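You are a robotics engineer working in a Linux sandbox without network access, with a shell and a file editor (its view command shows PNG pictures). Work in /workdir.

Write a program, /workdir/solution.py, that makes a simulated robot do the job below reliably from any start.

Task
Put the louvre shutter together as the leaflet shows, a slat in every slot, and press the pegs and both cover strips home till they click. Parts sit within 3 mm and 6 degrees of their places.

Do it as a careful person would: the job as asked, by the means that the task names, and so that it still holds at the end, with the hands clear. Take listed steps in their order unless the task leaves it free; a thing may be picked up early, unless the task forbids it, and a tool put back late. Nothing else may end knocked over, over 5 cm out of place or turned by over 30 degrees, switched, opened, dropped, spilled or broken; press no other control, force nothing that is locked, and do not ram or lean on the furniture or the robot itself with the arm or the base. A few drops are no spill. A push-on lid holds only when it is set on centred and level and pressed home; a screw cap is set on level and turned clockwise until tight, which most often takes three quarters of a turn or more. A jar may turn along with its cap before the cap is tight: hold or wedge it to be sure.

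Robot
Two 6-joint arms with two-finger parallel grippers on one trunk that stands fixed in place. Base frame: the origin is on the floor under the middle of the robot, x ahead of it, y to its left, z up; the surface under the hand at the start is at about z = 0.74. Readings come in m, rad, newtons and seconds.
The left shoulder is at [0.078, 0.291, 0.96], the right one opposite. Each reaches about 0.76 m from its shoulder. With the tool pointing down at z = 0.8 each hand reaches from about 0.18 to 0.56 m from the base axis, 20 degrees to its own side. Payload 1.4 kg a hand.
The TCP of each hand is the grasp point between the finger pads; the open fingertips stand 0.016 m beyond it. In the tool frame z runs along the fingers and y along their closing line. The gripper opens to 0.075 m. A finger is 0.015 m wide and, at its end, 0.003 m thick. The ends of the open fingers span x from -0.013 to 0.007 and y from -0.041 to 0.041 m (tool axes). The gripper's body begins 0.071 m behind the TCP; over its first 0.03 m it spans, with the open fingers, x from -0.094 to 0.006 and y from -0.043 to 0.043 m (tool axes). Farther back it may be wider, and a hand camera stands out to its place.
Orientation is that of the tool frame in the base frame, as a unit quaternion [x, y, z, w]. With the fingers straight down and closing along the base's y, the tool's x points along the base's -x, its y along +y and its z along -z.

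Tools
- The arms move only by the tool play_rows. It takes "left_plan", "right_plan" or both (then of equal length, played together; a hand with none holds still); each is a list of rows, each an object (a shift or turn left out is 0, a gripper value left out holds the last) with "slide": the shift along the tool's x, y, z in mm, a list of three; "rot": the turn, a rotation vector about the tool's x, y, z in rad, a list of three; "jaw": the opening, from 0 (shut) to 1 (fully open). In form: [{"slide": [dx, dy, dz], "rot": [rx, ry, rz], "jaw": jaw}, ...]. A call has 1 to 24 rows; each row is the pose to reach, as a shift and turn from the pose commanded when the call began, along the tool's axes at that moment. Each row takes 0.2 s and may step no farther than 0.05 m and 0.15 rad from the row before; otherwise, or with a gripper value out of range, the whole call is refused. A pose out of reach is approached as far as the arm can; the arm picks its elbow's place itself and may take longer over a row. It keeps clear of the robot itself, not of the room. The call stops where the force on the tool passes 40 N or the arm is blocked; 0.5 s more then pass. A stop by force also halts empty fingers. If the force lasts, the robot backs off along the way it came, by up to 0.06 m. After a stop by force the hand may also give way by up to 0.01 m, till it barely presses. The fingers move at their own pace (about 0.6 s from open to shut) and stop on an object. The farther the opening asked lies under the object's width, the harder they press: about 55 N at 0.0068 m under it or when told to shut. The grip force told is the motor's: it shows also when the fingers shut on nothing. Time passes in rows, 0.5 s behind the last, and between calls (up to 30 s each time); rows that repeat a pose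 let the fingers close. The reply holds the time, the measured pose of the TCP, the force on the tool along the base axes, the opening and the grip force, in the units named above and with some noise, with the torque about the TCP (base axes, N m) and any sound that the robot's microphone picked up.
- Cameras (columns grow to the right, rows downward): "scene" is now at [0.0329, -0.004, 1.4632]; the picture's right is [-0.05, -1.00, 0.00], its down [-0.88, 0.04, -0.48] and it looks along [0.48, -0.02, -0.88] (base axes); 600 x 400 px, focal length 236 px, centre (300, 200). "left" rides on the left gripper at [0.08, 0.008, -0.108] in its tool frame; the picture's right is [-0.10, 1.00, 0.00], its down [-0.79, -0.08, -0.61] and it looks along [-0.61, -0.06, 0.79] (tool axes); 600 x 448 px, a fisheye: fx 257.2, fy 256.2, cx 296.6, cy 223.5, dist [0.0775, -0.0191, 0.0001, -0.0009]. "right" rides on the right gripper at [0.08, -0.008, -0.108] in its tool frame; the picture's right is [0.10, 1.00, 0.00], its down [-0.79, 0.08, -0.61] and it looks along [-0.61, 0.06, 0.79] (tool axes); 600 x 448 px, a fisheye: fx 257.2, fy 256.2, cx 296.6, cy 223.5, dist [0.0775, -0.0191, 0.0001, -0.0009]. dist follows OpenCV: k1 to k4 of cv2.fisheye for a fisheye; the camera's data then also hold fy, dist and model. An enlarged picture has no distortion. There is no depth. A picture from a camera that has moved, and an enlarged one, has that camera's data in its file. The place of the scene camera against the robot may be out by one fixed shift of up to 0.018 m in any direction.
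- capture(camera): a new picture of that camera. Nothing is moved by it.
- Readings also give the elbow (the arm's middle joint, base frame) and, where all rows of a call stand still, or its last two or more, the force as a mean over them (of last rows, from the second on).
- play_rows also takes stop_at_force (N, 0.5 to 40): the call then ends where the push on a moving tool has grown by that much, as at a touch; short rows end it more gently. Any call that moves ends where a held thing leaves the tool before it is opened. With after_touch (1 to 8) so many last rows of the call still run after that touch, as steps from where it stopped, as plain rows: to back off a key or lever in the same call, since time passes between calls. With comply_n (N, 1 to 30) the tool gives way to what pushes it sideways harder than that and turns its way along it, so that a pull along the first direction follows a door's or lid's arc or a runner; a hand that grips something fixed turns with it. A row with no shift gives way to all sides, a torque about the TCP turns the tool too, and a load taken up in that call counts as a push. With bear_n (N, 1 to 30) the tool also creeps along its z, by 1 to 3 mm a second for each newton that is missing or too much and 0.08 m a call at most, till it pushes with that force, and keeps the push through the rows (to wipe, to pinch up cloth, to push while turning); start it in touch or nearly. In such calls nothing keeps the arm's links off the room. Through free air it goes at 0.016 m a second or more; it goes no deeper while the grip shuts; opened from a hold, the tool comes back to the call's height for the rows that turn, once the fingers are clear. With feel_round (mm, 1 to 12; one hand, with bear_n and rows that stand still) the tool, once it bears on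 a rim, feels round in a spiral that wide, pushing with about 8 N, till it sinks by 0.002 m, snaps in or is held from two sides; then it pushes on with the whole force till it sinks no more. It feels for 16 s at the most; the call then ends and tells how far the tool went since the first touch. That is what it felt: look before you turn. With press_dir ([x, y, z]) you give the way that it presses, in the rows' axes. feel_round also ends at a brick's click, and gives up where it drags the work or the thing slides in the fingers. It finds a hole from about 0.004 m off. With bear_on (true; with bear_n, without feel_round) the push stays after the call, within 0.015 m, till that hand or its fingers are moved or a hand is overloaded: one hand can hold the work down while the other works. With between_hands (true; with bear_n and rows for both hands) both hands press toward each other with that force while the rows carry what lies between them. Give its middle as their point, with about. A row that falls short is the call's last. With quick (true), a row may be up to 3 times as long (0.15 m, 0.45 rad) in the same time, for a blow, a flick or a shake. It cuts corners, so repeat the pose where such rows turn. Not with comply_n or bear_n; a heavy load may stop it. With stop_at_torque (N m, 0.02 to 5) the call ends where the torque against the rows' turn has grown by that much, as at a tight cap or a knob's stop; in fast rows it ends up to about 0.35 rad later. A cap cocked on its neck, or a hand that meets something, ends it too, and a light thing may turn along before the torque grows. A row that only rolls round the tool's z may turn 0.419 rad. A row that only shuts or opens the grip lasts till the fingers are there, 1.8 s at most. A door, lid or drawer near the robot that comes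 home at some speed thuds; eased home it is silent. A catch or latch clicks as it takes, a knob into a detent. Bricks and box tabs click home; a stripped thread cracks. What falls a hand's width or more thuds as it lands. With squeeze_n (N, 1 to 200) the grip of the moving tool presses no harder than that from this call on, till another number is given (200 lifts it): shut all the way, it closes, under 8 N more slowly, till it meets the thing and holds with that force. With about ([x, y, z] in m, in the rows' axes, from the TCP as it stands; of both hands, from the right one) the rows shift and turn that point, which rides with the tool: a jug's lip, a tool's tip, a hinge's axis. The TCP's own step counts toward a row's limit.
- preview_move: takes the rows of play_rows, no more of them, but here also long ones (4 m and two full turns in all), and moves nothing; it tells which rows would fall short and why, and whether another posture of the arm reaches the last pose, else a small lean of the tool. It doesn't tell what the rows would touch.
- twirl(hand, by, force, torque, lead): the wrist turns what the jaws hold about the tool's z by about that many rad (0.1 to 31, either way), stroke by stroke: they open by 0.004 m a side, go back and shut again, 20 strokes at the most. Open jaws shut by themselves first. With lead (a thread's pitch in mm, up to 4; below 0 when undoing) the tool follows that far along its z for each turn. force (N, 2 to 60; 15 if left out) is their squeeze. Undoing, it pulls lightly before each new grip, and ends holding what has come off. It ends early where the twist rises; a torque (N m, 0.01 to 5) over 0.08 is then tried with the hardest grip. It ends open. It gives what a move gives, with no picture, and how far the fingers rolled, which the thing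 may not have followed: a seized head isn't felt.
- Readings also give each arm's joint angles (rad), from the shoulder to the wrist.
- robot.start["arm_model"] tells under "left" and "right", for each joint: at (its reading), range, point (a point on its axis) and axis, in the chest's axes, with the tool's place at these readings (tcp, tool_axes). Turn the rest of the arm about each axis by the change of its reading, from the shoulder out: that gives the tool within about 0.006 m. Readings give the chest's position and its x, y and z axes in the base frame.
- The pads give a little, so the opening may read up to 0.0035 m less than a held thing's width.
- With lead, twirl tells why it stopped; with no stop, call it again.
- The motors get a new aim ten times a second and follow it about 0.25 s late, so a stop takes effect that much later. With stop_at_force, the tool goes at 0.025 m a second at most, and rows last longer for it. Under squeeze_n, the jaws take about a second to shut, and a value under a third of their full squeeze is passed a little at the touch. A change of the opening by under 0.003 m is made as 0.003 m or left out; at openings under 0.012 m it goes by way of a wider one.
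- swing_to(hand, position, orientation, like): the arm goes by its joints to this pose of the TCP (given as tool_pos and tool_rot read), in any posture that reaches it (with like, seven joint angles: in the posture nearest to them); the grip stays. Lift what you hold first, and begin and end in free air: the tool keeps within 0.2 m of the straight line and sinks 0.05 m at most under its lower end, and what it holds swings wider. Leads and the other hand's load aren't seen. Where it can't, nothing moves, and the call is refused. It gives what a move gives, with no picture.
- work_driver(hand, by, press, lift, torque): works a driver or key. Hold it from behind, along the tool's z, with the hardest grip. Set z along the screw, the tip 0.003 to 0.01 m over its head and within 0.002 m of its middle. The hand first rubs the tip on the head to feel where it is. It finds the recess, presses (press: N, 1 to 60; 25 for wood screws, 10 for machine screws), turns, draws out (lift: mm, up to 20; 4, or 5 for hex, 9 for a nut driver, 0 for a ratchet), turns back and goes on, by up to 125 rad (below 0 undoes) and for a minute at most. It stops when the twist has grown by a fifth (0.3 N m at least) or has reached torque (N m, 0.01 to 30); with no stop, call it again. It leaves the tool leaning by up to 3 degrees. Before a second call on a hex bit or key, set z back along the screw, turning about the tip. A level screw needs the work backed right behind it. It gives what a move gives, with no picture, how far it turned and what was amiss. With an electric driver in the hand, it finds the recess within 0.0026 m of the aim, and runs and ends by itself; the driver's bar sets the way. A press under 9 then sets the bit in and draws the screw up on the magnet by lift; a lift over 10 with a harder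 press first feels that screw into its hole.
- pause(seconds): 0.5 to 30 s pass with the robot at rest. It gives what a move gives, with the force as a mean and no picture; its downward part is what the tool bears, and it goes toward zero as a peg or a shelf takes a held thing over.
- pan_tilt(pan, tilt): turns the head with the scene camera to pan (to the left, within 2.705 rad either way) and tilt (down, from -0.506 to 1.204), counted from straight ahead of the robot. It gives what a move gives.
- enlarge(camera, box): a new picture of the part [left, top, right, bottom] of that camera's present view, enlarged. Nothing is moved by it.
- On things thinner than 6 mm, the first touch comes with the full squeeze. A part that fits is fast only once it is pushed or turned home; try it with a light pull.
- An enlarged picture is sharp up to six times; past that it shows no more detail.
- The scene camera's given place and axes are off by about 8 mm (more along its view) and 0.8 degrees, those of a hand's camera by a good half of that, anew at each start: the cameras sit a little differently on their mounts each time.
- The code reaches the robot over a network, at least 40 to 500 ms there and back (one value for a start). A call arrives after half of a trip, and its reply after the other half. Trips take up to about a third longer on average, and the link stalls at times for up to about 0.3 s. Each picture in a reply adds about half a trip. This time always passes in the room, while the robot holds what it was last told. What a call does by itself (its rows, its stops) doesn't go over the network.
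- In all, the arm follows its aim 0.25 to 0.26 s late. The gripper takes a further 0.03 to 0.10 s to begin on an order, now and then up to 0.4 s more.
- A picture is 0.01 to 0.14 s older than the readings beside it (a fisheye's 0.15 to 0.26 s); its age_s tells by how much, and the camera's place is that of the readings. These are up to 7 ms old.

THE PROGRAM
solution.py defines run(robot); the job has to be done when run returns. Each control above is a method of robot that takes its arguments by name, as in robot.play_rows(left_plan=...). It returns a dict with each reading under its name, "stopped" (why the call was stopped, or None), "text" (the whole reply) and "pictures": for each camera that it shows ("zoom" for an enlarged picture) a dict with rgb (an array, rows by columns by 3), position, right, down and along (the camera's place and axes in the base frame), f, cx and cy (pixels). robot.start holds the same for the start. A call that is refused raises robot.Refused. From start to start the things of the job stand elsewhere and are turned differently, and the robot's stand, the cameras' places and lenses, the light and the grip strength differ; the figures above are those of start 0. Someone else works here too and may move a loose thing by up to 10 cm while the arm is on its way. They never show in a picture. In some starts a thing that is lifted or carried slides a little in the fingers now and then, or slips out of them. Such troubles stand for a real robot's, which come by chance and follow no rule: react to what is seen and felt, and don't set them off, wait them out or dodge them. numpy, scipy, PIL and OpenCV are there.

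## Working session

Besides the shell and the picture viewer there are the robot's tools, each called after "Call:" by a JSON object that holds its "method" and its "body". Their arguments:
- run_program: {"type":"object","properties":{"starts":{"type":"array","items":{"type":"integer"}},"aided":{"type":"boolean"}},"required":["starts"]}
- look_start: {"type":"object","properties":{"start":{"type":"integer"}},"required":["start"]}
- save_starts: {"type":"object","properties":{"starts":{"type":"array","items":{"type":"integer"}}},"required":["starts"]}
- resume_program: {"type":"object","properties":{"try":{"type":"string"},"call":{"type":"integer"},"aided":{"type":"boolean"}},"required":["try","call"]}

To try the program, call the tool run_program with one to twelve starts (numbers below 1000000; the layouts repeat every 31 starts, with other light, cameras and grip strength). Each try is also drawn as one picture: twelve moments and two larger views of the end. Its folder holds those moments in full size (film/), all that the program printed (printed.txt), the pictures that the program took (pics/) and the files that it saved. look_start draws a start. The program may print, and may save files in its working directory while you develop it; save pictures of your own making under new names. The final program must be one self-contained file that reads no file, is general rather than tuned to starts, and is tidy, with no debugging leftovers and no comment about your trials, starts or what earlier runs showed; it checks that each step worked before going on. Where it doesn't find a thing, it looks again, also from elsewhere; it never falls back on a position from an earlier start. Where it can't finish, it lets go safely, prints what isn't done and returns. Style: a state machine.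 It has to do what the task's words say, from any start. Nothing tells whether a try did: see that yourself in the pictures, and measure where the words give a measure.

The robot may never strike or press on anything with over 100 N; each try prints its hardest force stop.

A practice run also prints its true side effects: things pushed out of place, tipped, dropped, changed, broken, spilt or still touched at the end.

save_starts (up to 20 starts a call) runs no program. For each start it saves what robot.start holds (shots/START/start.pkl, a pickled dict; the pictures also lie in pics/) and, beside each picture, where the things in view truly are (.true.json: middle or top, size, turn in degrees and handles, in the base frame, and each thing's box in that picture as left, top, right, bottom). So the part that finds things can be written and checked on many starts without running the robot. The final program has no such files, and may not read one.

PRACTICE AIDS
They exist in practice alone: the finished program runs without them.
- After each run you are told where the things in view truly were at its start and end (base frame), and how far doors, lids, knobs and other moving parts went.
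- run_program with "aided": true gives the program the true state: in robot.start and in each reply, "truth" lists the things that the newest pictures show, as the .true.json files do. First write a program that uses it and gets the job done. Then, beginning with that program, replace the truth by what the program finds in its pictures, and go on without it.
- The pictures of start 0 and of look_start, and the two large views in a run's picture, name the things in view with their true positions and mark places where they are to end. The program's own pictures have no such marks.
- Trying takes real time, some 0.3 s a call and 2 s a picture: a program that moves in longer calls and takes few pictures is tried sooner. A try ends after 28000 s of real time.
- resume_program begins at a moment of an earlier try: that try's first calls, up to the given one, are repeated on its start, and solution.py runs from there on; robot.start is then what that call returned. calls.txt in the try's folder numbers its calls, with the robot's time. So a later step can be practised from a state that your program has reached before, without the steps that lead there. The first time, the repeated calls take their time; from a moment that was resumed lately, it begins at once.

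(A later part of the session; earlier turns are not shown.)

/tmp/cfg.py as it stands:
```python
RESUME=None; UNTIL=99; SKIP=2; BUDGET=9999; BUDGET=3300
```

```bash
cd /workdir && wc -l src/*.py dev/*.py && cat mk.sh && cat dev/hooks.py
```

```text
   181 src/a_geom.py
   249 src/b_parts.py
   309 src/c_vision.py
    96 src/d_search.py
   178 src/e_hand.py
   255 src/f_cell.py
   138 src/g_survey.py
   405 src/h_plan.py
   477 src/i_work.py
   219 src/j_job.py
    94 dev/base0.py
    19 dev/bl1.py
    37 dev/bl2.py
    35 dev/bl3.py
    41 dev/c1.py
    23 dev/c2.py
     9 dev/calls.py
    36 dev/e1.py
    35 dev/e2.py
    19 dev/e3.py
    15 dev/e4.py
    18 dev/e5.py
    10 dev/e6.py
    61 dev/e7.py
     9 dev/f1.py
    12 dev/fr1.py
    16 dev/fr2.py
    19 dev/fr3.py
    19 dev/fr4.py
    22 dev/g1.py
    30 dev/g2.py
    15 dev/gap.py
    35 dev/ho1.py
    96 dev/hooks.py
    26 dev/j0.py
    23 dev/k0.py
    18 dev/lay2.py
    51 dev/lib.py
    17 dev/m1.py
    40 dev/m2.py
    26 dev/m3.py
    70 dev/mock.py
    24 dev/ov.py
    49 dev/p0.py
     9 dev/pg.py
    15 dev/pv1.py
    35 dev/q1.py
    14 dev/rack.py
    34 dev/replay.py
     6 dev/s1.py
    12 dev/s2.py
    14 dev/show.py
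    28 dev/sl1.py
    22 dev/sl2.py
    14 dev/sl3.py
    13 dev/st1.py
    25 dev/st2.py
    20 dev/st3.py
    13 dev/sum.py
    15 dev/t1.py
    10 dev/t10.py
    21 dev/t11.py
    20 dev/t12.py
    37 dev/t13.py
    15 dev/t2.py
    29 dev/t20.py
    15 dev/t21.py
    21 dev/t22.py
    16 dev/t3.py
    14 dev/t30.py
     9 dev/t31.py
    12 dev/t32.py
    37 dev/t4.py
    18 dev/t5.py
     8 dev/t6.py
    52 dev/t7.py
     8 dev/t8.py
    11 dev/t9.py
     9 dev/t_ik.py
   160 dev/vis0.py
    20 dev/wr1.py
    15 dev/x1.py
  4422 total
#!/bin/bash
# ./mk.sh            -> final;  ./mk.sh 'CFG' [scripts] -> dev
cd /workdir
if [ -z "$1" ]; then cat src/*.py | grep -v '#dbg$' > solution.py
else echo "RESUME=None; UNTIL=99; SKIP=2; BUDGET=9999; $1" > /tmp/cfg.py; shift; cat src/*.py /tmp/cfg.py dev/hooks.py "$@" > solution.py; fi
python3 -m py_compile solution.py && python3 -m pyflakes solution.py 2>/dev/null | head


# ======== dev hooks
import pickle, time
np.set_printoptions(precision=4, suppress=True, linewidth=170)
WALL=[0,0]; SEEN=[]; LOG=[]; CALLS=[]; NCALL=[0]
def _clean(r): return {k:v for k,v in r.items() if k not in('pictures','arm_model')}
_call=Cell.call
def call(self,control,**a):
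    t0=time.time(); r=_call(self,control,**a); NCALL[0]+=1; WALL[0]+=time.time()-t0
    CALLS.append(dict(n=NCALL[0],wall=time.time()-t0,control=control,a=a,r=_clean(r),q={H.name:H.arm.q.copy() for H in self.hands}))
    if r.get('heard'): print(f"[{NCALL[0]}] SOUND",r.get('heard'))
    if r['stopped']: print(f"[{NCALL[0]}] STOP {r['stopped'][:150]}")
    if 'out of reach' in r['text']: print(f"[{NCALL[0]}] SHORT",[l[50:] for l in r['text'].splitlines() if 'out of reach' in l])
    return r
Cell.call=call
_picture=Cell.picture
def picture(self,camera,box=None):
    t0=time.time(); p=_picture(self,camera,box); NCALL[0]+=1; WALL[1]+=time.time()-t0
    pickle.dump(dict(n=NCALL[0],tag=str(NCALL[0]),cam=camera,box=box,pic=p,r=CALLS[-1]['r'] if CALLS else None),_LOG); _LOG.flush(); return p
Cell.picture=picture
def dump():
    print('wall calls/pics',np.round(WALL),'cpu',round(time.process_time()))
    pickle.dump(CALLS,open('calls.pkl','wb'))
import sys,types,builtins,traceback
_OUT=open('out.txt','w',buffering=1); _LOG=open('logs.pkl','wb')
def print(*a,**k): builtins.print(*a,**k,file=_OUT)
def _alias():
    m=types.ModuleType('<run_path>'); m.__dict__.update(globals()); sys.modules['<run_path>']=m
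def say(h,*tag):
    print(NCALL[0],h.name[0],*tag,'F',np.round(h.force,1),'w',round(h.width*1e3,1))
def mm(v): return np.round(np.asarray(v)*1e3,1)
def save_state(j):
    _alias(); c=j.cell; r=c.robot; c.robot=None; o=c.overview; c.overview=None
    pickle.dump((j,NCALL[0]),open(f'state_{NCALL[0]}.pkl','wb')); c.robot=r; c.overview=o
_choose=Job.choose
def choose(self):
    for s in self.kit.seats:
        if self.setbacks[s]>=SKIP and not s.done and s not in self.kit.frame_seats and not any(h.held for h in self.hands): s.done=True; print('SKIPPED',s.name)
    n=sum(s.done for s in self.kit.seats)
    if n in (17,19) and n not in REVIEWED: REVIEWED.append(n); review(self)
    if n>=UNTIL or time.time()-T0>BUDGET: return None
    seat=next((s for s in self.kit.seats if not s.done),None)
    if seat and not seat.part: save_state(self)
    return _choose(self)
Job.choose=choose
REVIEWED=[]
def review(j):
    for h in j.hands: j.worker.park(h)
    k=j.kit; v=j.cell.scene_view(apply(k.stiles[0].world()@FRAME_BOX[0],block(FRAME_BOX[1]))); k.stiles[0].doubt(SHOVED)
    fits=[]
    for s in k.seats:
        if s.part:
            if s.name in('slat','peg','strip'): s.part.doubt(np.r_[0,0,2e-3,0,0.02*(s.name!='peg'),0])
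            SEEN.clear(); j.cell.see(v,s.part); fits.append(SEEN[0]+f'>{k.to_go(s,s.part)*1e3:.1f}')
    print(NCALL[0],'REVIEW',*fits)
_begin=Job.begin
def begin(self):
    m=self.move
    if m:
        g=m.grasp; extra=('roll',g.roll,'taken',mm(g.taken[:3,3]),'lean',np.round(g.taken[:2,2],2)) if g else ('held',)
        print(f'=== {NCALL[0]} t={CALLS[-1]["r"]["time"] if CALLS else 0} wall={time.time()-T0:.0f} seat',self.kit.seats.index(self.seat or self.kit.seats[0]),m.hand.name,m.part.name,'mend' if m.part.seat else m.skill+'!'*(m.skill=='lay' and not m.seat),round(m.cost,1),*extra)
    return _begin(self)
Job.begin=begin
T0=time.time()
def run(robot):
    try:
        if RESUME:
            _alias(); j,NCALL[0]=pickle.load(open(RESUME,'rb')); j.cell.robot=robot; j.cell.scene_view(); j.run(j.choose)
        else:
            j=Job(robot); j.run(j.clear_view)
        print('END',[int(s.done) for s in j.kit.seats])
    except Exception: print(traceback.format_exc())
    dump()

def on_drop(j,hand,part):
    print('DROP',part.name,mm(part.world()[:3,3]))
_search=Job.search
def search(j):
    c,w=j.cell,j.worker
    for part in list(j.kit.pieces):
        if not part.found and part.origin:
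            P=part.world(); at=np.r_[P[:2,3],BAR_Z]; views=[c.scene_view(at+block((.15,.15,.02)))]
            truth=[c.robot.capture(camera='scene').get('truth')]; NCALL[0]+=1
            hand=j.move.hand
            try:
                w.travel(hand,hand.arm.joints_for(tool_down(0,at+(0,0,.11))),OPENING); views.append(c.hand_view(hand)); truth.append(c.robot.capture(camera=hand.name).get('truth')); NCALL[0]+=1; w.park(hand)
            except Setback as e: print(e)
            _alias(); r=c.robot; c.robot=None; pickle.dump((j,part,views,truth),open(f'drop_{NCALL[0]}.pkl','wb')); c.robot=r
            if part.origin[0] is not None:
                part.put(*part.origin,on_plane(.002,.02)); part.found=c.see(views[0],part,.7)
                print('RESCUE back in place',part.found)
                if not part.found:
                    part.put(None,shift(2,2,0),on_plane(.002,.02)); j.kit.pieces.remove(part); part.name='lost'; j.seat.done=True; print('SKIPPED',j.seat.name)
    return _search(j)
Job.search=search
```

```bash
cd /workdir && cat src/j_job.py
```

```text
# ---------------------------------------------------------------- the job

class Job:
    """The state machine: each state is a method that does its work and returns the next state."""
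    MOST_SETBACKS = 7
    TAMPS = {'peg': [(0, PRESS)] * 5, 'slat': [(0, (1.5, 2.5, 4)), (0, (2, 4, 6)), (0, (3, 5, 7))],
             'strip': [(0, PRESS[1:4]), (0, PRESS[1:]), (40 * MM, PRESS[1:]), (-40 * MM, PRESS[1:]), (0, PRESS[1:])]}

    def __init__(self, robot):
        self.cell = Cell(robot)
        self.kit, self.hands = self.cell.kit, self.cell.hands
        self.planner = self.worker = self.site = self.seat = self.move = None
        self.setbacks, self.findings, self.reviewed = collections.Counter(), collections.Counter(), False

    def run(self, state):
        while state:
            try:
                state = state()
            except (Setback, self.cell.robot.Refused, np.linalg.LinAlgError) as trouble:
                print(f'Setback: {trouble}')
                self.setbacks[self.seat] += 1
                spent = self.setbacks[self.seat] - self.MOST_SETBACKS
                state = self.recover if spent <= 0 else self.give_up if spent <= 2 else self.report

    def clear_view(self):
        """Takes the arms out of the scene camera's view, the left one straight back, as a wall stands beside it."""
        left, right = self.hands
        start, rest = forward(left.side, left.aim), forward(left.side, left.rest)
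        left.play([inverse(left.side, between(start, rest, share)) for share in np.linspace(0.1, 1, 10)])
        right.play([right.rest])
        self.cell.call('pan_tilt', pan=-0.08, tilt=1.0)
        self.cell.call('pause', seconds=0.5)
        return self.survey

    def survey(self):
        self.planner = Planner(self.cell, Survey(self.cell).bench)
        self.worker = Worker(self.cell, self.planner)
        return self.search

    def search(self):
        missing = [part.name for part in self.kit.pieces if not part.known()]
        if missing:
            raise Setback('not found: ' + ', '.join(missing))
        return self.prepare

    def prepare(self):
        for hand in self.hands:
            if not hand.calibrated:
                self.worker.calibrate(hand)
                self.worker.park(hand)
        if self.kit.seats[0].part:
            return self.choose
        plan = self.planner.leniently(self.planner.choose_site, margins=(6 * MM, 0, -4 * MM))
        if not plan:
            raise Setback('there is no room for the shutter')
        self.site, self.move = plan
        return self.begin if self.move else self.choose

    def choose(self):
        """Turns to the next seat. The work is looked over before the strips cover it, and at the end."""
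        self.seat = seat = next((seat for seat in self.kit.seats if not seat.done), None)
        hand, planner = next((hand for hand in self.hands if hand.held), None), self.planner
        if seat and seat.part:
            return self.inspect
        if seat in (self.kit.seats[-2], None) and not self.reviewed and not hand:
            return self.review
        if seat is None:
            return self.report
        if self.kit.seats[0].part:
            self.site = self.kit.stiles[0].world()
        if hand:
            self.move = planner.leniently(planner.going_on, hand, self.kit.layout(hand.held), self.site, seat)
        else:
            self.move = planner.leniently(planner.next_move, self.kit.layout(), self.site, seat)
        return self.begin

    def begin(self):
        if not self.move:
            raise Setback(f'no hand can bring a {self.seat.name} to its place')
        self.reviewed = False
        self.worker.park(self.cell.other(self.move.hand))
        if self.move.skill in ('lay', 'insert') and not self.move.hand.held:
            self.worker.fetch(self.move)
        return getattr(self, self.move.skill)

    def rake(self):
        self.worker.rake(self.move)
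        return self.choose

    def draw(self):
        self.worker.draw(self.move)
        return self.choose

    def square(self):
        self.worker.square(self.move)
        return self.choose

    def lay(self):
        move = self.move
        self.worker.lay(move.hand, move.target)
        if move.seat:
            move.seat.fill(move.part)
        return self.choose

    def insert(self):
        Fitting(self.worker, self.move).run()
        return self.choose

    def inspect(self):
        """Judges how a part sits: it is done, or a joint has to be mended, or it has to be pressed home."""
        seat, part = self.seat, self.seat.part
        gap, skew = self.kit.to_go(seat, part), self.kit.skew(seat, part)
        print('   inspect', part.name, mm(gap), mm(skew), seat.snaps, seat.presses, seat.mends)  #dbg
        if part in self.kit.bars:
            seat.done = seat.mends > 1 or (gap < 1.5 * MM and skew < 0.012)
            return self.choose if seat.done else self.mend(seat)
        seat.done = gap < 2.5 * MM and not seat.presses if part.name == 'slat' else seat.snaps > 0
        if seat.done:
            return self.choose
        if part.name == 'peg' and gap > STUCK['peg'] and seat.mends <= seat.presses:
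            return self.mend(self.kit.frame_seats[-1])
        return self.press_home()

    def mend(self, joint):
        """Plans to take a bar where it sits and push it home once more."""
        self.seat.mends += 1
        self.move = self.planner.leniently(self.planner.transfer, joint.part, self.kit.layout(),
                                           self.kit.seat_pose(joint), joint)
        return self.begin if self.move else self.choose

    def press_home(self):
        tamps = self.TAMPS[self.seat.name]
        x, _ = tamps[min(self.seat.presses, len(tamps) - 1)]
        self.move = self.planner.leniently(self.planner.tamping, self.seat.part, x)
        return self.begin

    def tamp(self):
        """A part that stays far out has missed its seat, and one that the fingers do not meet is not there."""
        seat, tamps = self.seat, self.TAMPS[self.seat.name]
        proud = self.worker.tamp(self.move, tamps[min(seat.presses, len(tamps) - 1)][1])
        seat.presses += 1
        there = proud > -4.5 * MM
        home = proud < 2.5 * MM if seat.name == 'slat' else proud < 1.3 * MM and seat.presses >= len(tamps)
        seat.done = (home and there) or seat.snaps > 0
        if seat.done or (there and seat.presses < len(tamps) and (proud < STUCK[seat.name] or seat.name == 'peg')):
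            return self.choose
        self.kit.lose(seat.part)
        raise Setback(f'the {seat.name} does not go home')

    def review(self):
        """Looks the shutter over with the hands away; a frame that is askew and slats that stand out are seen to."""
        kit, seen = self.kit, {}
        for hand in self.hands:
            self.worker.park(hand)
        view = self.cell.scene_view(apply(kit.stiles[0].world() @ FRAME_BOX[0], block(FRAME_BOX[1])))
        kit.shove()
        SEEN.clear()  #dbg
        for part in (seat.part for seat in kit.seats if seat.part):
            part.doubt(np.array([0, 0, 2, 0, 20, 0]) * MM * (part.name == 'slat'))
            seen[part] = self.cell.see(view, part)
        print(NCALL[0], 'REVIEW', *SEEN, 'racking', mm(kit.racking()), 'to go', *(mm(kit.to_go(p.seat, p)) for p in seen))  #dbg
        self.worker.check_frame(seen)
        if abs(kit.racking()) > 1.7 * MM and self.findings['askew'] < 5:
            self.findings['askew'] += 1
            self.move = self.planner.leniently(self.planner.squaring)
            if self.move:
                return self.begin
        for seat in (seat for seat in kit.slat_seats if seat.part and self.findings[seat] < 2):
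            if seen[seat.part] is False or kit.to_go(seat, seat.part) > 2.5 * MM:
                seat.done, seat.presses = False, 1
                self.findings[seat] += 1
        self.reviewed = True
        return self.choose

    def free_hands(self, lay_all):
        """What has entered its seat is left there; a held bar, or on request any held part, is laid back."""
        for hand in self.hands:
            if hand.held and hand.held.seat:
                hand.relax()
        for hand in sorted(self.hands, key=lambda hand: bool(hand.held)):
            part = hand.held
            if part and part.seat:
                proud = self.kit.to_go(part.seat, part)
                self.worker.release(hand, part.seat.host, part.world(), SHOVED)
                self.worker.settle(part.seat, proud)
            elif part and not hand.holds():
                hand.held = None
                self.kit.lose(part)
                on_drop(self, hand, part)  #dbg
            self.worker.withdraw(hand)
        for hand in sorted(self.hands, key=lambda hand: bool(hand.held)):
            if hand.held and (hand.held.bulky or lay_all):
                stand, T = hand.held.origin
                self.worker.lay(hand, stand.world() @ T if stand else T)
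            self.worker.park(hand)

    def recover(self):
        if self.worker:
            self.free_hands(lay_all=False)
        return self.survey

    def give_up(self):
        if self.worker:
            self.free_hands(lay_all=True)
        return self.report

    def report(self):
        left = collections.Counter(seat.name for seat in self.kit.seats if not seat.done)
        if left:
            print('Not done: ' + ', '.join(f'{count} x {name}' for name, count in left.items()))
        else:
            print('The shutter is together.' if self.reviewed else 'Not done: the last check of the shutter')


def run(robot):
    job = Job(robot)
    job.run(job.clear_view)
```

```bash
cd /workdir && cat src/a_geom.py src/b_parts.py
```

```text
"""Puts the louvre shutter together: frame, pegs, slats and cover strips.

One Gaussian belief holds the errors of both arms and all cameras and the poses of all parts.
Edge fits of the parts' models to pictures keep it up to date, and a state machine (Job) works
through the leaflet's steps, looking before and after each of them.
"""
import collections
import itertools
import re

import cv2
import numpy as np
from scipy.spatial import ConvexHull
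from scipy.spatial.transform import Rotation

MM = 0.001
TABLE = 0.74
EX, EY, EZ = np.eye(3)


class Setback(Exception):
    """A step did not go as planned; the state machine looks again and starts it anew."""


# ---------------------------------------------------------------- poses

def rot(vector):
    return cv2.Rodrigues(np.asarray(vector, float))[0]


def rotvec(T):
    return cv2.Rodrigues(np.ascontiguousarray(T[:3, :3]))[0].ravel()


def pose(R, p=(0, 0, 0)):
    T = np.eye(4)
    T[:3, :3], T[:3, 3] = R, p
    return T


def shift(x=0.0, y=0.0, z=0.0):
    return pose(np.eye(3), (x, y, z))


def turn(x=0.0, y=0.0, z=0.0):
    return pose(rot((x, y, z)))


def flat(x, y, z, yaw):
    return pose(rot((0, 0, yaw)), (x, y, z))


def yaw_of(T):
    return np.arctan2(T[1, 0] - T[0, 1], T[0, 0] + T[1, 1])


QUARTER_TURNS = np.array([pose(R.round()) for R in Rotation.create_group('O').as_matrix()])


def squared(T):
    """The pose at T's place whose axes lie along those of the parent, as near to T's own as may be."""
    return shift(*T[:3, 3]) @ QUARTER_TURNS[(QUARTER_TURNS * T).sum((1, 2)).argmax()]


def inv(T):
    return pose(T[:3, :3].T, -T[:3, :3].T @ T[:3, 3])


def apply(T, points):
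    return np.asarray(points, float) @ T[:3, :3].T + T[:3, 3]


def from_twist(d):
    return pose(rot(d[3:]), d[:3])


def twist(A, B):
    """The shift and turn from pose A to pose B, in A's axes."""
    D = inv(A) @ B
    return np.r_[D[:3, 3], rotvec(D)]


def between(A, B, share):
    return A @ from_twist(share * twist(A, B))


def adjoint(T):
    R, p = T[:3, :3], T[:3, 3]
    A = np.zeros((6, 6))
    A[:3, :3] = A[3:, 3:] = R
    A[:3, 3:] = np.array([[0, -p[2], p[1]], [p[2], 0, -p[0]], [-p[1], p[0], 0]]) @ R
    return A


def norm(v):
    return np.linalg.norm(v, axis=-1)


def unit(v):
    return v / (norm(v)[..., None] + 1e-12)


def wrap(angle):
    return (angle + np.pi) % (2 * np.pi) - np.pi


# ---------------------------------------------------------------- arm kinematics

SIDE = {'left': 1, 'right': -1}
DOWN = pose(np.diag([-1.0, 1.0, -1.0]))
JOINT_MIN = np.array([-2.583, -1.536, 0.035, -1.536, 0.035, -2.059])
JOINT_MAX = np.array([3.019, 2.059, 3.054, 1.536, 3.107, 2.059])
STIFFNESS = np.array([80.0, 80.0, 80.0, 10.0, 10.0, 10.0])
UPPER_ARM, FOREARM, FOREARM_BEND = 0.264, np.hypot(0.245, 0.06), np.arctan2(0.06, 0.245)
WRIST, TOOL_LENGTH, TOOL_OFFSET = 0.074, 0.1663, 0.044
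LINK_MASSES = ((1, 1.4, (0, 0, 0.13)), (2, 1.0, (0.12, 0, 0.05)), (3, 0.45, (0, 0, -0.04)),
               (4, 0.4, (0, 0, -0.01)), (6, 0.7, (-0.04, 0, -0.1)))


def arm_base(side):
    return np.array([0.06, 0.3 * side, 0.96])


def chain(side, q):
    """The poses of the six links and of the tool."""
    steps = (pose(rot((0, 0, -side * q[0])), arm_base(side)),
             pose(rot((0, q[1], 0)), (0.02, 0, 0)),
             pose(rot((0, q[2] - np.pi / 2, 0)), (0, 0, UPPER_ARM)),
             pose(rot((0, q[3] - np.pi / 2, 0)), (0.245, 0, 0.06)),
             pose(rot((side * (q[4] - np.pi / 2), 0, 0)), (0, 0, -WRIST)),
             turn(z=side * q[5]),
             shift(-TOOL_OFFSET, 0, -TOOL_LENGTH) @ DOWN)
    return list(itertools.accumulate(steps, np.matmul))


def forward(side, q):
    return chain(side, q)[-1]


def joint_twists(side, links, point=(0, 0, 0)):
    """6 x 6: the speed of `point` and the turn of the tool for each joint."""
    local = (-side * EZ, EY, EY, EY, side * EX, side * EZ)
    axes = np.array([T[:3, :3] @ a for T, a in zip(links, local)])
    arms = np.asarray(point) - np.array([T[:3, 3] for T in links[:6]])
    return np.c_[np.cross(axes, arms), axes].T


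def gravity_torques(side, links):
    torques = np.zeros(6)
    for link, mass, centre in LINK_MASSES:
        lift = joint_twists(side, links, apply(links[link], centre))[2]
        torques[:link + 1] -= 9.81 * mass * lift[:link + 1]
    return torques


def inverse(side, T):
    """Joint angles for tool poses (..., 4, 4); NaN where the arm is too short."""
    x, z = T[..., :3, 0], T[..., :3, 2]
    w = T[..., :3, 3] - TOOL_OFFSET * x - TOOL_LENGTH * z - arm_base(side)
    azimuth = np.arctan2(w[..., 1], w[..., 0])
    c, s = np.cos(azimuth), np.sin(azimuth)
    roll = np.arcsin(np.clip(c * z[..., 1] - s * z[..., 0], -1, 1))
    pitch = np.arctan2(-(c * z[..., 0] + s * z[..., 1]), -z[..., 2])
    r = np.hypot(w[..., 0], w[..., 1]) - 0.02 + WRIST * np.sin(pitch)
    h = w[..., 2] + WRIST * np.cos(pitch)
    cosine = (r * r + h * h - UPPER_ARM ** 2 - FOREARM ** 2) / (2 * UPPER_ARM * FOREARM)
    bend = np.arccos(np.where(np.abs(cosine) <= 1, cosine, np.nan))
    q1 = np.arctan2(r, h) - np.arctan2(FOREARM * np.sin(bend), UPPER_ARM + FOREARM * np.cos(bend))
    q2 = bend + FOREARM_BEND
    out, across = -(c * x[..., 0] + s * x[..., 1]), s * x[..., 0] - c * x[..., 1]
    ahead = np.cos(pitch) * out + np.sin(pitch) * x[..., 2]
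    up = np.sin(pitch) * out - np.cos(pitch) * x[..., 2]
    spin = np.arctan2(np.cos(roll) * across + np.sin(roll) * up, ahead)
    return np.stack([-side * azimuth, q1, q2, pitch + np.pi - q1 - q2,
                     np.pi / 2 + side * roll, side * spin], -1)


def leeway(q):
    """How far joint angles are from their limits and from a stretched elbow; below 0 if out of reach."""
    room = np.minimum(q - JOINT_MIN, JOINT_MAX - q).min(-1)
    return np.nan_to_num(np.minimum(room, (q[..., 2] - FOREARM_BEND) / 3), nan=-1.0)


# ---------------------------------------------------------------- models of the parts

SLOT_X = -87.57 * MM + 25 * MM * np.arange(9)
SLOT_SLANT = np.radians(40)
RAIL_X, STILE_Y, PEG_Y, PIN_X, PIN_Y = 137 * MM, 78 * MM, 74 * MM, 85 * MM, 73 * MM
OPENING, FINGERTIP = 75 * MM, 16 * MM
LIGHT_ON_DARK, PALE_ON_DARK, DARK_ON_LIGHT = (1.0, -0.5, 0.0), (0.6, 0.1, 0.0), (0.0, -1.0, 0.0)


def corners(low, high):
    return np.array(list(itertools.product(*zip(low, high))), float)


def block(half, chamfer=0.0, centre=(0, 0, 0)):
    """The corners of a box, with all its edges chamfered."""
    half = np.asarray(half, float)
    sizes = [half - chamfer * (1 - axis) for axis in np.eye(3)] if chamfer else [half]
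    return np.vstack([corners(-size, size) for size in sizes]) + centre


def rod(rings, centre=(0, 0, 0), sides=16):
    """The corners of an upright round rod, from (radius, height) pairs."""
    angles = np.arange(sides) * 2 * np.pi / sides
    return np.array([(r * np.cos(a), r * np.sin(a), z) for r, z in rings for a in angles]) + centre


class Shape:
    """Convex pieces that hide things, and points on the edges that a camera sees.

    An edge point has a place, a tangent, a direction into its face, that face's normal and the
    normal of the face beyond the edge.
    """

    def __init__(self, half, colour=LIGHT_ON_DARK, step=3 * MM):
        self.half, self.colour, self.step = np.asarray(half, float), np.float32(colour), step
        self.pieces, self.vertices, self.edges = [], np.zeros((0, 3)), np.zeros((0, 5, 3))

    def rim(self):
        """Points round the middle of the shape's box."""
        along = np.linspace(-self.half[0], self.half[0], 2 + int(self.half[0] / (14 * MM)))
        return np.array([(x, y, 0) for x in along for y in (-self.half[1], self.half[1])])

    def hull(self):
        """Points along the long edges of the shape's box."""
        return np.vstack([self.rim() + side * self.half[2] * EZ for side in (-1, 1)])

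    def add_edge(self, a, b, face, beyond):
        a, b = np.asarray(a, float), np.asarray(b, float)
        length, tangent = norm(b - a), unit(b - a)
        inward = np.cross(face, tangent)
        inward *= -np.sign(inward @ beyond)
        count, margin = max(3, round(length / self.step)), min(MM, length / 8)
        places = margin + (np.arange(count) + 0.5) / count * (length - 2 * margin)
        rows = [(a + s * tangent, tangent, inward, face, beyond) for s in places]
        self.edges = np.concatenate([self.edges, rows])

    def add_piece(self, points, edges=True, shortest=2.5 * MM):
        hull = ConvexHull(points)
        self.pieces.append(np.unique(hull.equations.round(7) + 0.0, axis=0))
        self.vertices = np.vstack([self.vertices, points[hull.vertices]])
        for i, neighbours in enumerate(hull.neighbors if edges else ()):
            for k, j in enumerate(neighbours):
                a, b = points[np.delete(hull.simplices[i], k)]
                face, beyond = hull.equations[i, :3], hull.equations[j, :3]
                if face @ beyond < 0.999 and norm(b - a) > shortest:
                    self.add_edge(a, b, face, beyond)
        return self

    def add_hole(self, centre, radius):
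        out = rod([(1, 0)], sides=12)
        rows = [(centre + radius * u, np.cross(EZ, u), u, EZ, -u) for u in out]
        self.edges = np.concatenate([self.edges, rows])

    def drop_edges(self, unwanted):
        self.edges = self.edges[~unwanted(*(self.edges[:, 0].T / MM))]


def stile_shape(side):
    """The slots face -side along y and run down toward -x."""
    shape = Shape(np.array([155, 18, 16]) * MM)
    shape.add_piece(block(shape.half))
    shape.drop_edges(lambda x, y, z: (z > 15.9) & (y * side < -17.9)
                     & (np.abs(x[:, None] - SLOT_X / MM).min(1) < 5.4))
    top, mouth, back, width = 16 * MM, -18 * MM * side, -10 * MM * side, 4.4 * MM
    for x in SLOT_X:
        shape.add_edge((x - width, back, top), (x + width, back, top), EZ, -side * EY)
        for s in (-1, 1):
            shape.add_edge((x + s * width, mouth, top), (x + s * width, back, top), EZ, -s * EX)
    for s in (-1, 1):
        shape.add_hole((s * RAIL_X, (PEG_Y - STILE_Y) * side, top), 4.2 * MM)
        shape.add_hole((s * PIN_X, (PIN_Y - STILE_Y) * side, top), 3.25 * MM)
    return shape


def rail_shape():
    """Its length lies along x."""
    shape = Shape(np.array([86, 18, 16]) * MM)
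    shape.add_piece(block(np.array([60, 18, 16]) * MM))
    for s in (-1, 1):
        tenon = np.vstack([block(np.array([12, 12, 5]) * MM, centre=(s * 72 * MM, 0, 0)),
                           block(np.array([13, 10, 3]) * MM, centre=(s * 73 * MM, 0, 0))])
        shape.add_piece(tenon, shortest=4 * MM)
        shape.add_hole((s * PEG_Y, 0, 5 * MM), 4.3 * MM)
    shape.drop_edges(lambda x, y, z: (np.abs(np.abs(x) - 60) < 0.1) & (np.abs(y) < 12.1) & (np.abs(z) < 5.1))
    return shape


def slat_shape():
    """Its length lies along x and its thickness along y."""
    shape = Shape(np.array([67, 3, 16]) * MM, PALE_ON_DARK)
    return shape.add_piece(block(shape.half, 1.5 * MM), shortest=1.5 * MM)


def peg_shape():
    shape = Shape(np.array([4, 4, 20.5]) * MM, DARK_ON_LIGHT, MM)
    rings = np.array([(2.5, -20.5), (4, -16.5), (4, 20.5)]) * MM
    return shape.add_piece(rod(rings), shortest=MM)


def strip_shape():
    shape = Shape(np.array([117, 13, 5]) * MM, (1.0, -0.7, 0.0))
    return shape.add_piece(block(shape.half, 0.9 * MM))


def stand_shape(half, solid=False):
    shape = Shape(np.array(half) * MM, (1.0, -1.0, 0.0))
    return shape.add_piece(block(shape.half)) if solid else shape


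FINGER_FRONT = 6 * MM
FINGER_LEVELS = np.array([(16, -4.9, 1.7), (12, -9.2, 2.4), (0, -19.4, 4.5), (-11.5, -26.4, 6.6),
                          (-20, -32, 9.9), (-40, -44, 18.5), (-66, -58, 24)]) * MM  # z, rear x, thickness


def finger_shape(side):
    """Its pad lies in the plane y = 0 and faces -side; the other axes are the tool's."""
    shape = Shape(np.zeros(3))
    for levels in (FINGER_LEVELS[:4], FINGER_LEVELS[3:]):
        shape.add_piece(np.array([(x, side * y, z) for z, rear, thick in levels
                                  for x in (FINGER_FRONT, rear) for y in (0, thick)]), edges=False)
    return shape


def open_jaws_shape():
    """The outline of the fully open fingers, as their own camera sees it."""
    shape = Shape(np.zeros(3), DARK_ON_LIGHT, 0.7 * MM)
    for s in (-1, 1):
        pad = s * OPENING / 2
        outer = [(FINGER_FRONT, pad + s * thick, z) for z, _, thick in FINGER_LEVELS[:6]]
        rear = [(x, pad, z) for z, x, _ in FINGER_LEVELS[:5]]
        shape.add_edge((FINGER_FRONT, pad, FINGERTIP), rear[0], -s * EY, EZ)
        for line, face, beyond in ((outer, EX, s * EY), (rear, -s * EY, -EX)):
            for a, b in zip(line, line[1:]):
                shape.add_edge(a, b, face, beyond)
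    return shape


def palm_shape():
    shape = Shape(np.zeros(3))
    shape.add_piece(corners((-0.094, -0.05, -0.11), (0.01, 0.05, -0.064)), edges=False)
    shape.add_piece(corners((0.0, -0.022, -0.14), (0.11, 0.022, -0.1)), edges=False)
    return shape.add_piece(corners((-0.085, -0.04, -0.2), (0.0, 0.04, -0.11)), edges=False)


def link_shapes():
    """Rough boxes round the upper arm, the forearm and the wrist, by the number of their link."""
    boxes = {1: ((-0.04, -0.05, -0.04), (0.04, 0.05, 0.3)), 2: ((-0.04, -0.05, -0.04), (0.28, 0.05, 0.1)),
             3: ((-0.04, -0.05, -0.11), (0.08, 0.05, 0.04))}
    return {link: Shape(np.zeros(3)).add_piece(corners(*box), edges=False) for link, box in boxes.items()}


def hand_spheres():
    """Spheres round a hand, with a margin: centre, radius, and the side of the finger that carries it."""
    fingers = [(x, s * thick, z, 1.5 * MM, s) for z, rear, thick in FINGER_LEVELS[[0, 2, 4, 5]]
               for x in np.linspace(rear, FINGER_FRONT, 3) for s in (-1, 1)]
    palm = [(x, y, -0.088, 0.027, 0) for x in (-0.077, -0.011) for y in (-0.028, 0.028)]
    rest = [(0.085, 0, -0.118, 0.028, 0), (0.04, 0, -0.125, 0.02, 0),
            (-0.044, 0, -0.115, 0.05, 0), (-0.044, 0, -0.175, 0.055, 0)]
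    return np.array(fingers + palm + rest)


def box_distance(points, T, half):
    d = np.abs((points - T[:3, 3]) @ T[:3, :3]) - half
    return norm(np.maximum(d, 0)) + np.minimum(d.max(-1), 0)


# ---------------------------------------------------------------- ways to hold the parts

HALF_TURN = turn(z=np.pi)
SPHERES = hand_spheres()
Grasp = collections.namedtuple('Grasp', 'turn taken held opening roll')


class Grasps:
    """Tool poses on a part: as the fingers close (`taken`) and once the pads have squared it up (`held`).

    `turns` are the part's symmetries.
    """

    def __init__(self, shape, rows, turns):
        body = SPHERES[SPHERES[:, 4] == 0]
        rows = [row for row in rows
                if (box_distance(apply(row[0], body[:, :3]), np.eye(4), shape.half) > body[:, 3]).all()]
        self.taken, self.held, self.opening, self.roll, self.cost = map(np.array, zip(*rows))
        self.turns = np.array(turns)

    def pick(self, costs):
        """The cheapest grasp by costs (turns, grasps)."""
        t, k = np.unravel_index(costs.argmin(), costs.shape)
        return Grasp(self.turns[t], self.turns[t] @ self.taken[k], self.held[k], self.opening[k], self.roll[k])


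def tip_grasp(x, z, pitch, roll=0.0):
    """The tool pose whose lowest fingertip corner lies at (x, z) on a part."""
    corner = 0.5 * MM + 3 * MM * np.clip(-2 * pitch, -1, 1)
    return (shift(x, 0, z + 4 * MM * abs(np.sin(pitch))) @ turn(x=roll) @ DOWN @ turn(y=pitch)
            @ shift(-corner, 0, -FINGERTIP))


def bar_grasps(shape, places, symmetric):
    rows = []
    for x, pitch, roll, flip in itertools.product(np.array(places) * MM, (0, -0.25, 0.25, -0.5, -0.7),
                                                  (0, -0.2, 0.2, -0.38, 0.38), (0,) if symmetric else (0, np.pi)):
        lean = turn(z=flip) @ shift(z=(8 + 19 * abs(roll)) * MM) @ DOWN @ turn(y=pitch)
        rows.append((shift(x) @ turn(x=roll) @ lean, shift(x) @ lean, (48 + 20 * abs(roll)) * MM, roll,
                     70 * x * x + 1.5 * pitch * pitch + 4 * abs(roll)))
    return Grasps(shape, rows, [np.eye(4), HALF_TURN][:1 + symmetric])


def slat_grasps(shape):
    rows = [(tip_grasp(0, 5 * MM, pitch, roll), tip_grasp(0, 5 * MM, pitch), 20 * MM, roll,
             2 * abs(pitch) + 3 * abs(roll)) for pitch in (0, -0.2, 0.2, -0.4) for roll in (0, -0.1, 0.1)]
    return Grasps(shape, rows, [np.eye(4), HALF_TURN])


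def peg_grasps(shape):
    tools = {pitch: tip_grasp(0, 12.5 * MM, pitch) for pitch in (0, -0.2, -0.35, -0.5, -0.62)}
    rows = [(T, T, 20 * MM, 0, 3 * pitch * pitch) for pitch, T in tools.items()]
    return Grasps(shape, rows, [turn(z=yaw) for yaw in np.arange(18) * np.pi / 9])


def strip_grasps(shape):
    """A strip is best held where one of its ends lies just below the camera."""
    costs = {-60: 0, -45: 0.1, -80: 0.5, -30: 0.6, 0: 2.5, 30: 3, 60: 3.5}
    rows = [(tip_grasp(x * MM, -2.5 * MM, pitch),) * 2 + (38 * MM, 0, cost + 2 * pitch * pitch)
            for x, cost in costs.items() for pitch in (0, -0.2, 0.2, -0.35, -0.5, -0.62)]
    return Grasps(shape, rows, [np.eye(4), HALF_TURN])
```

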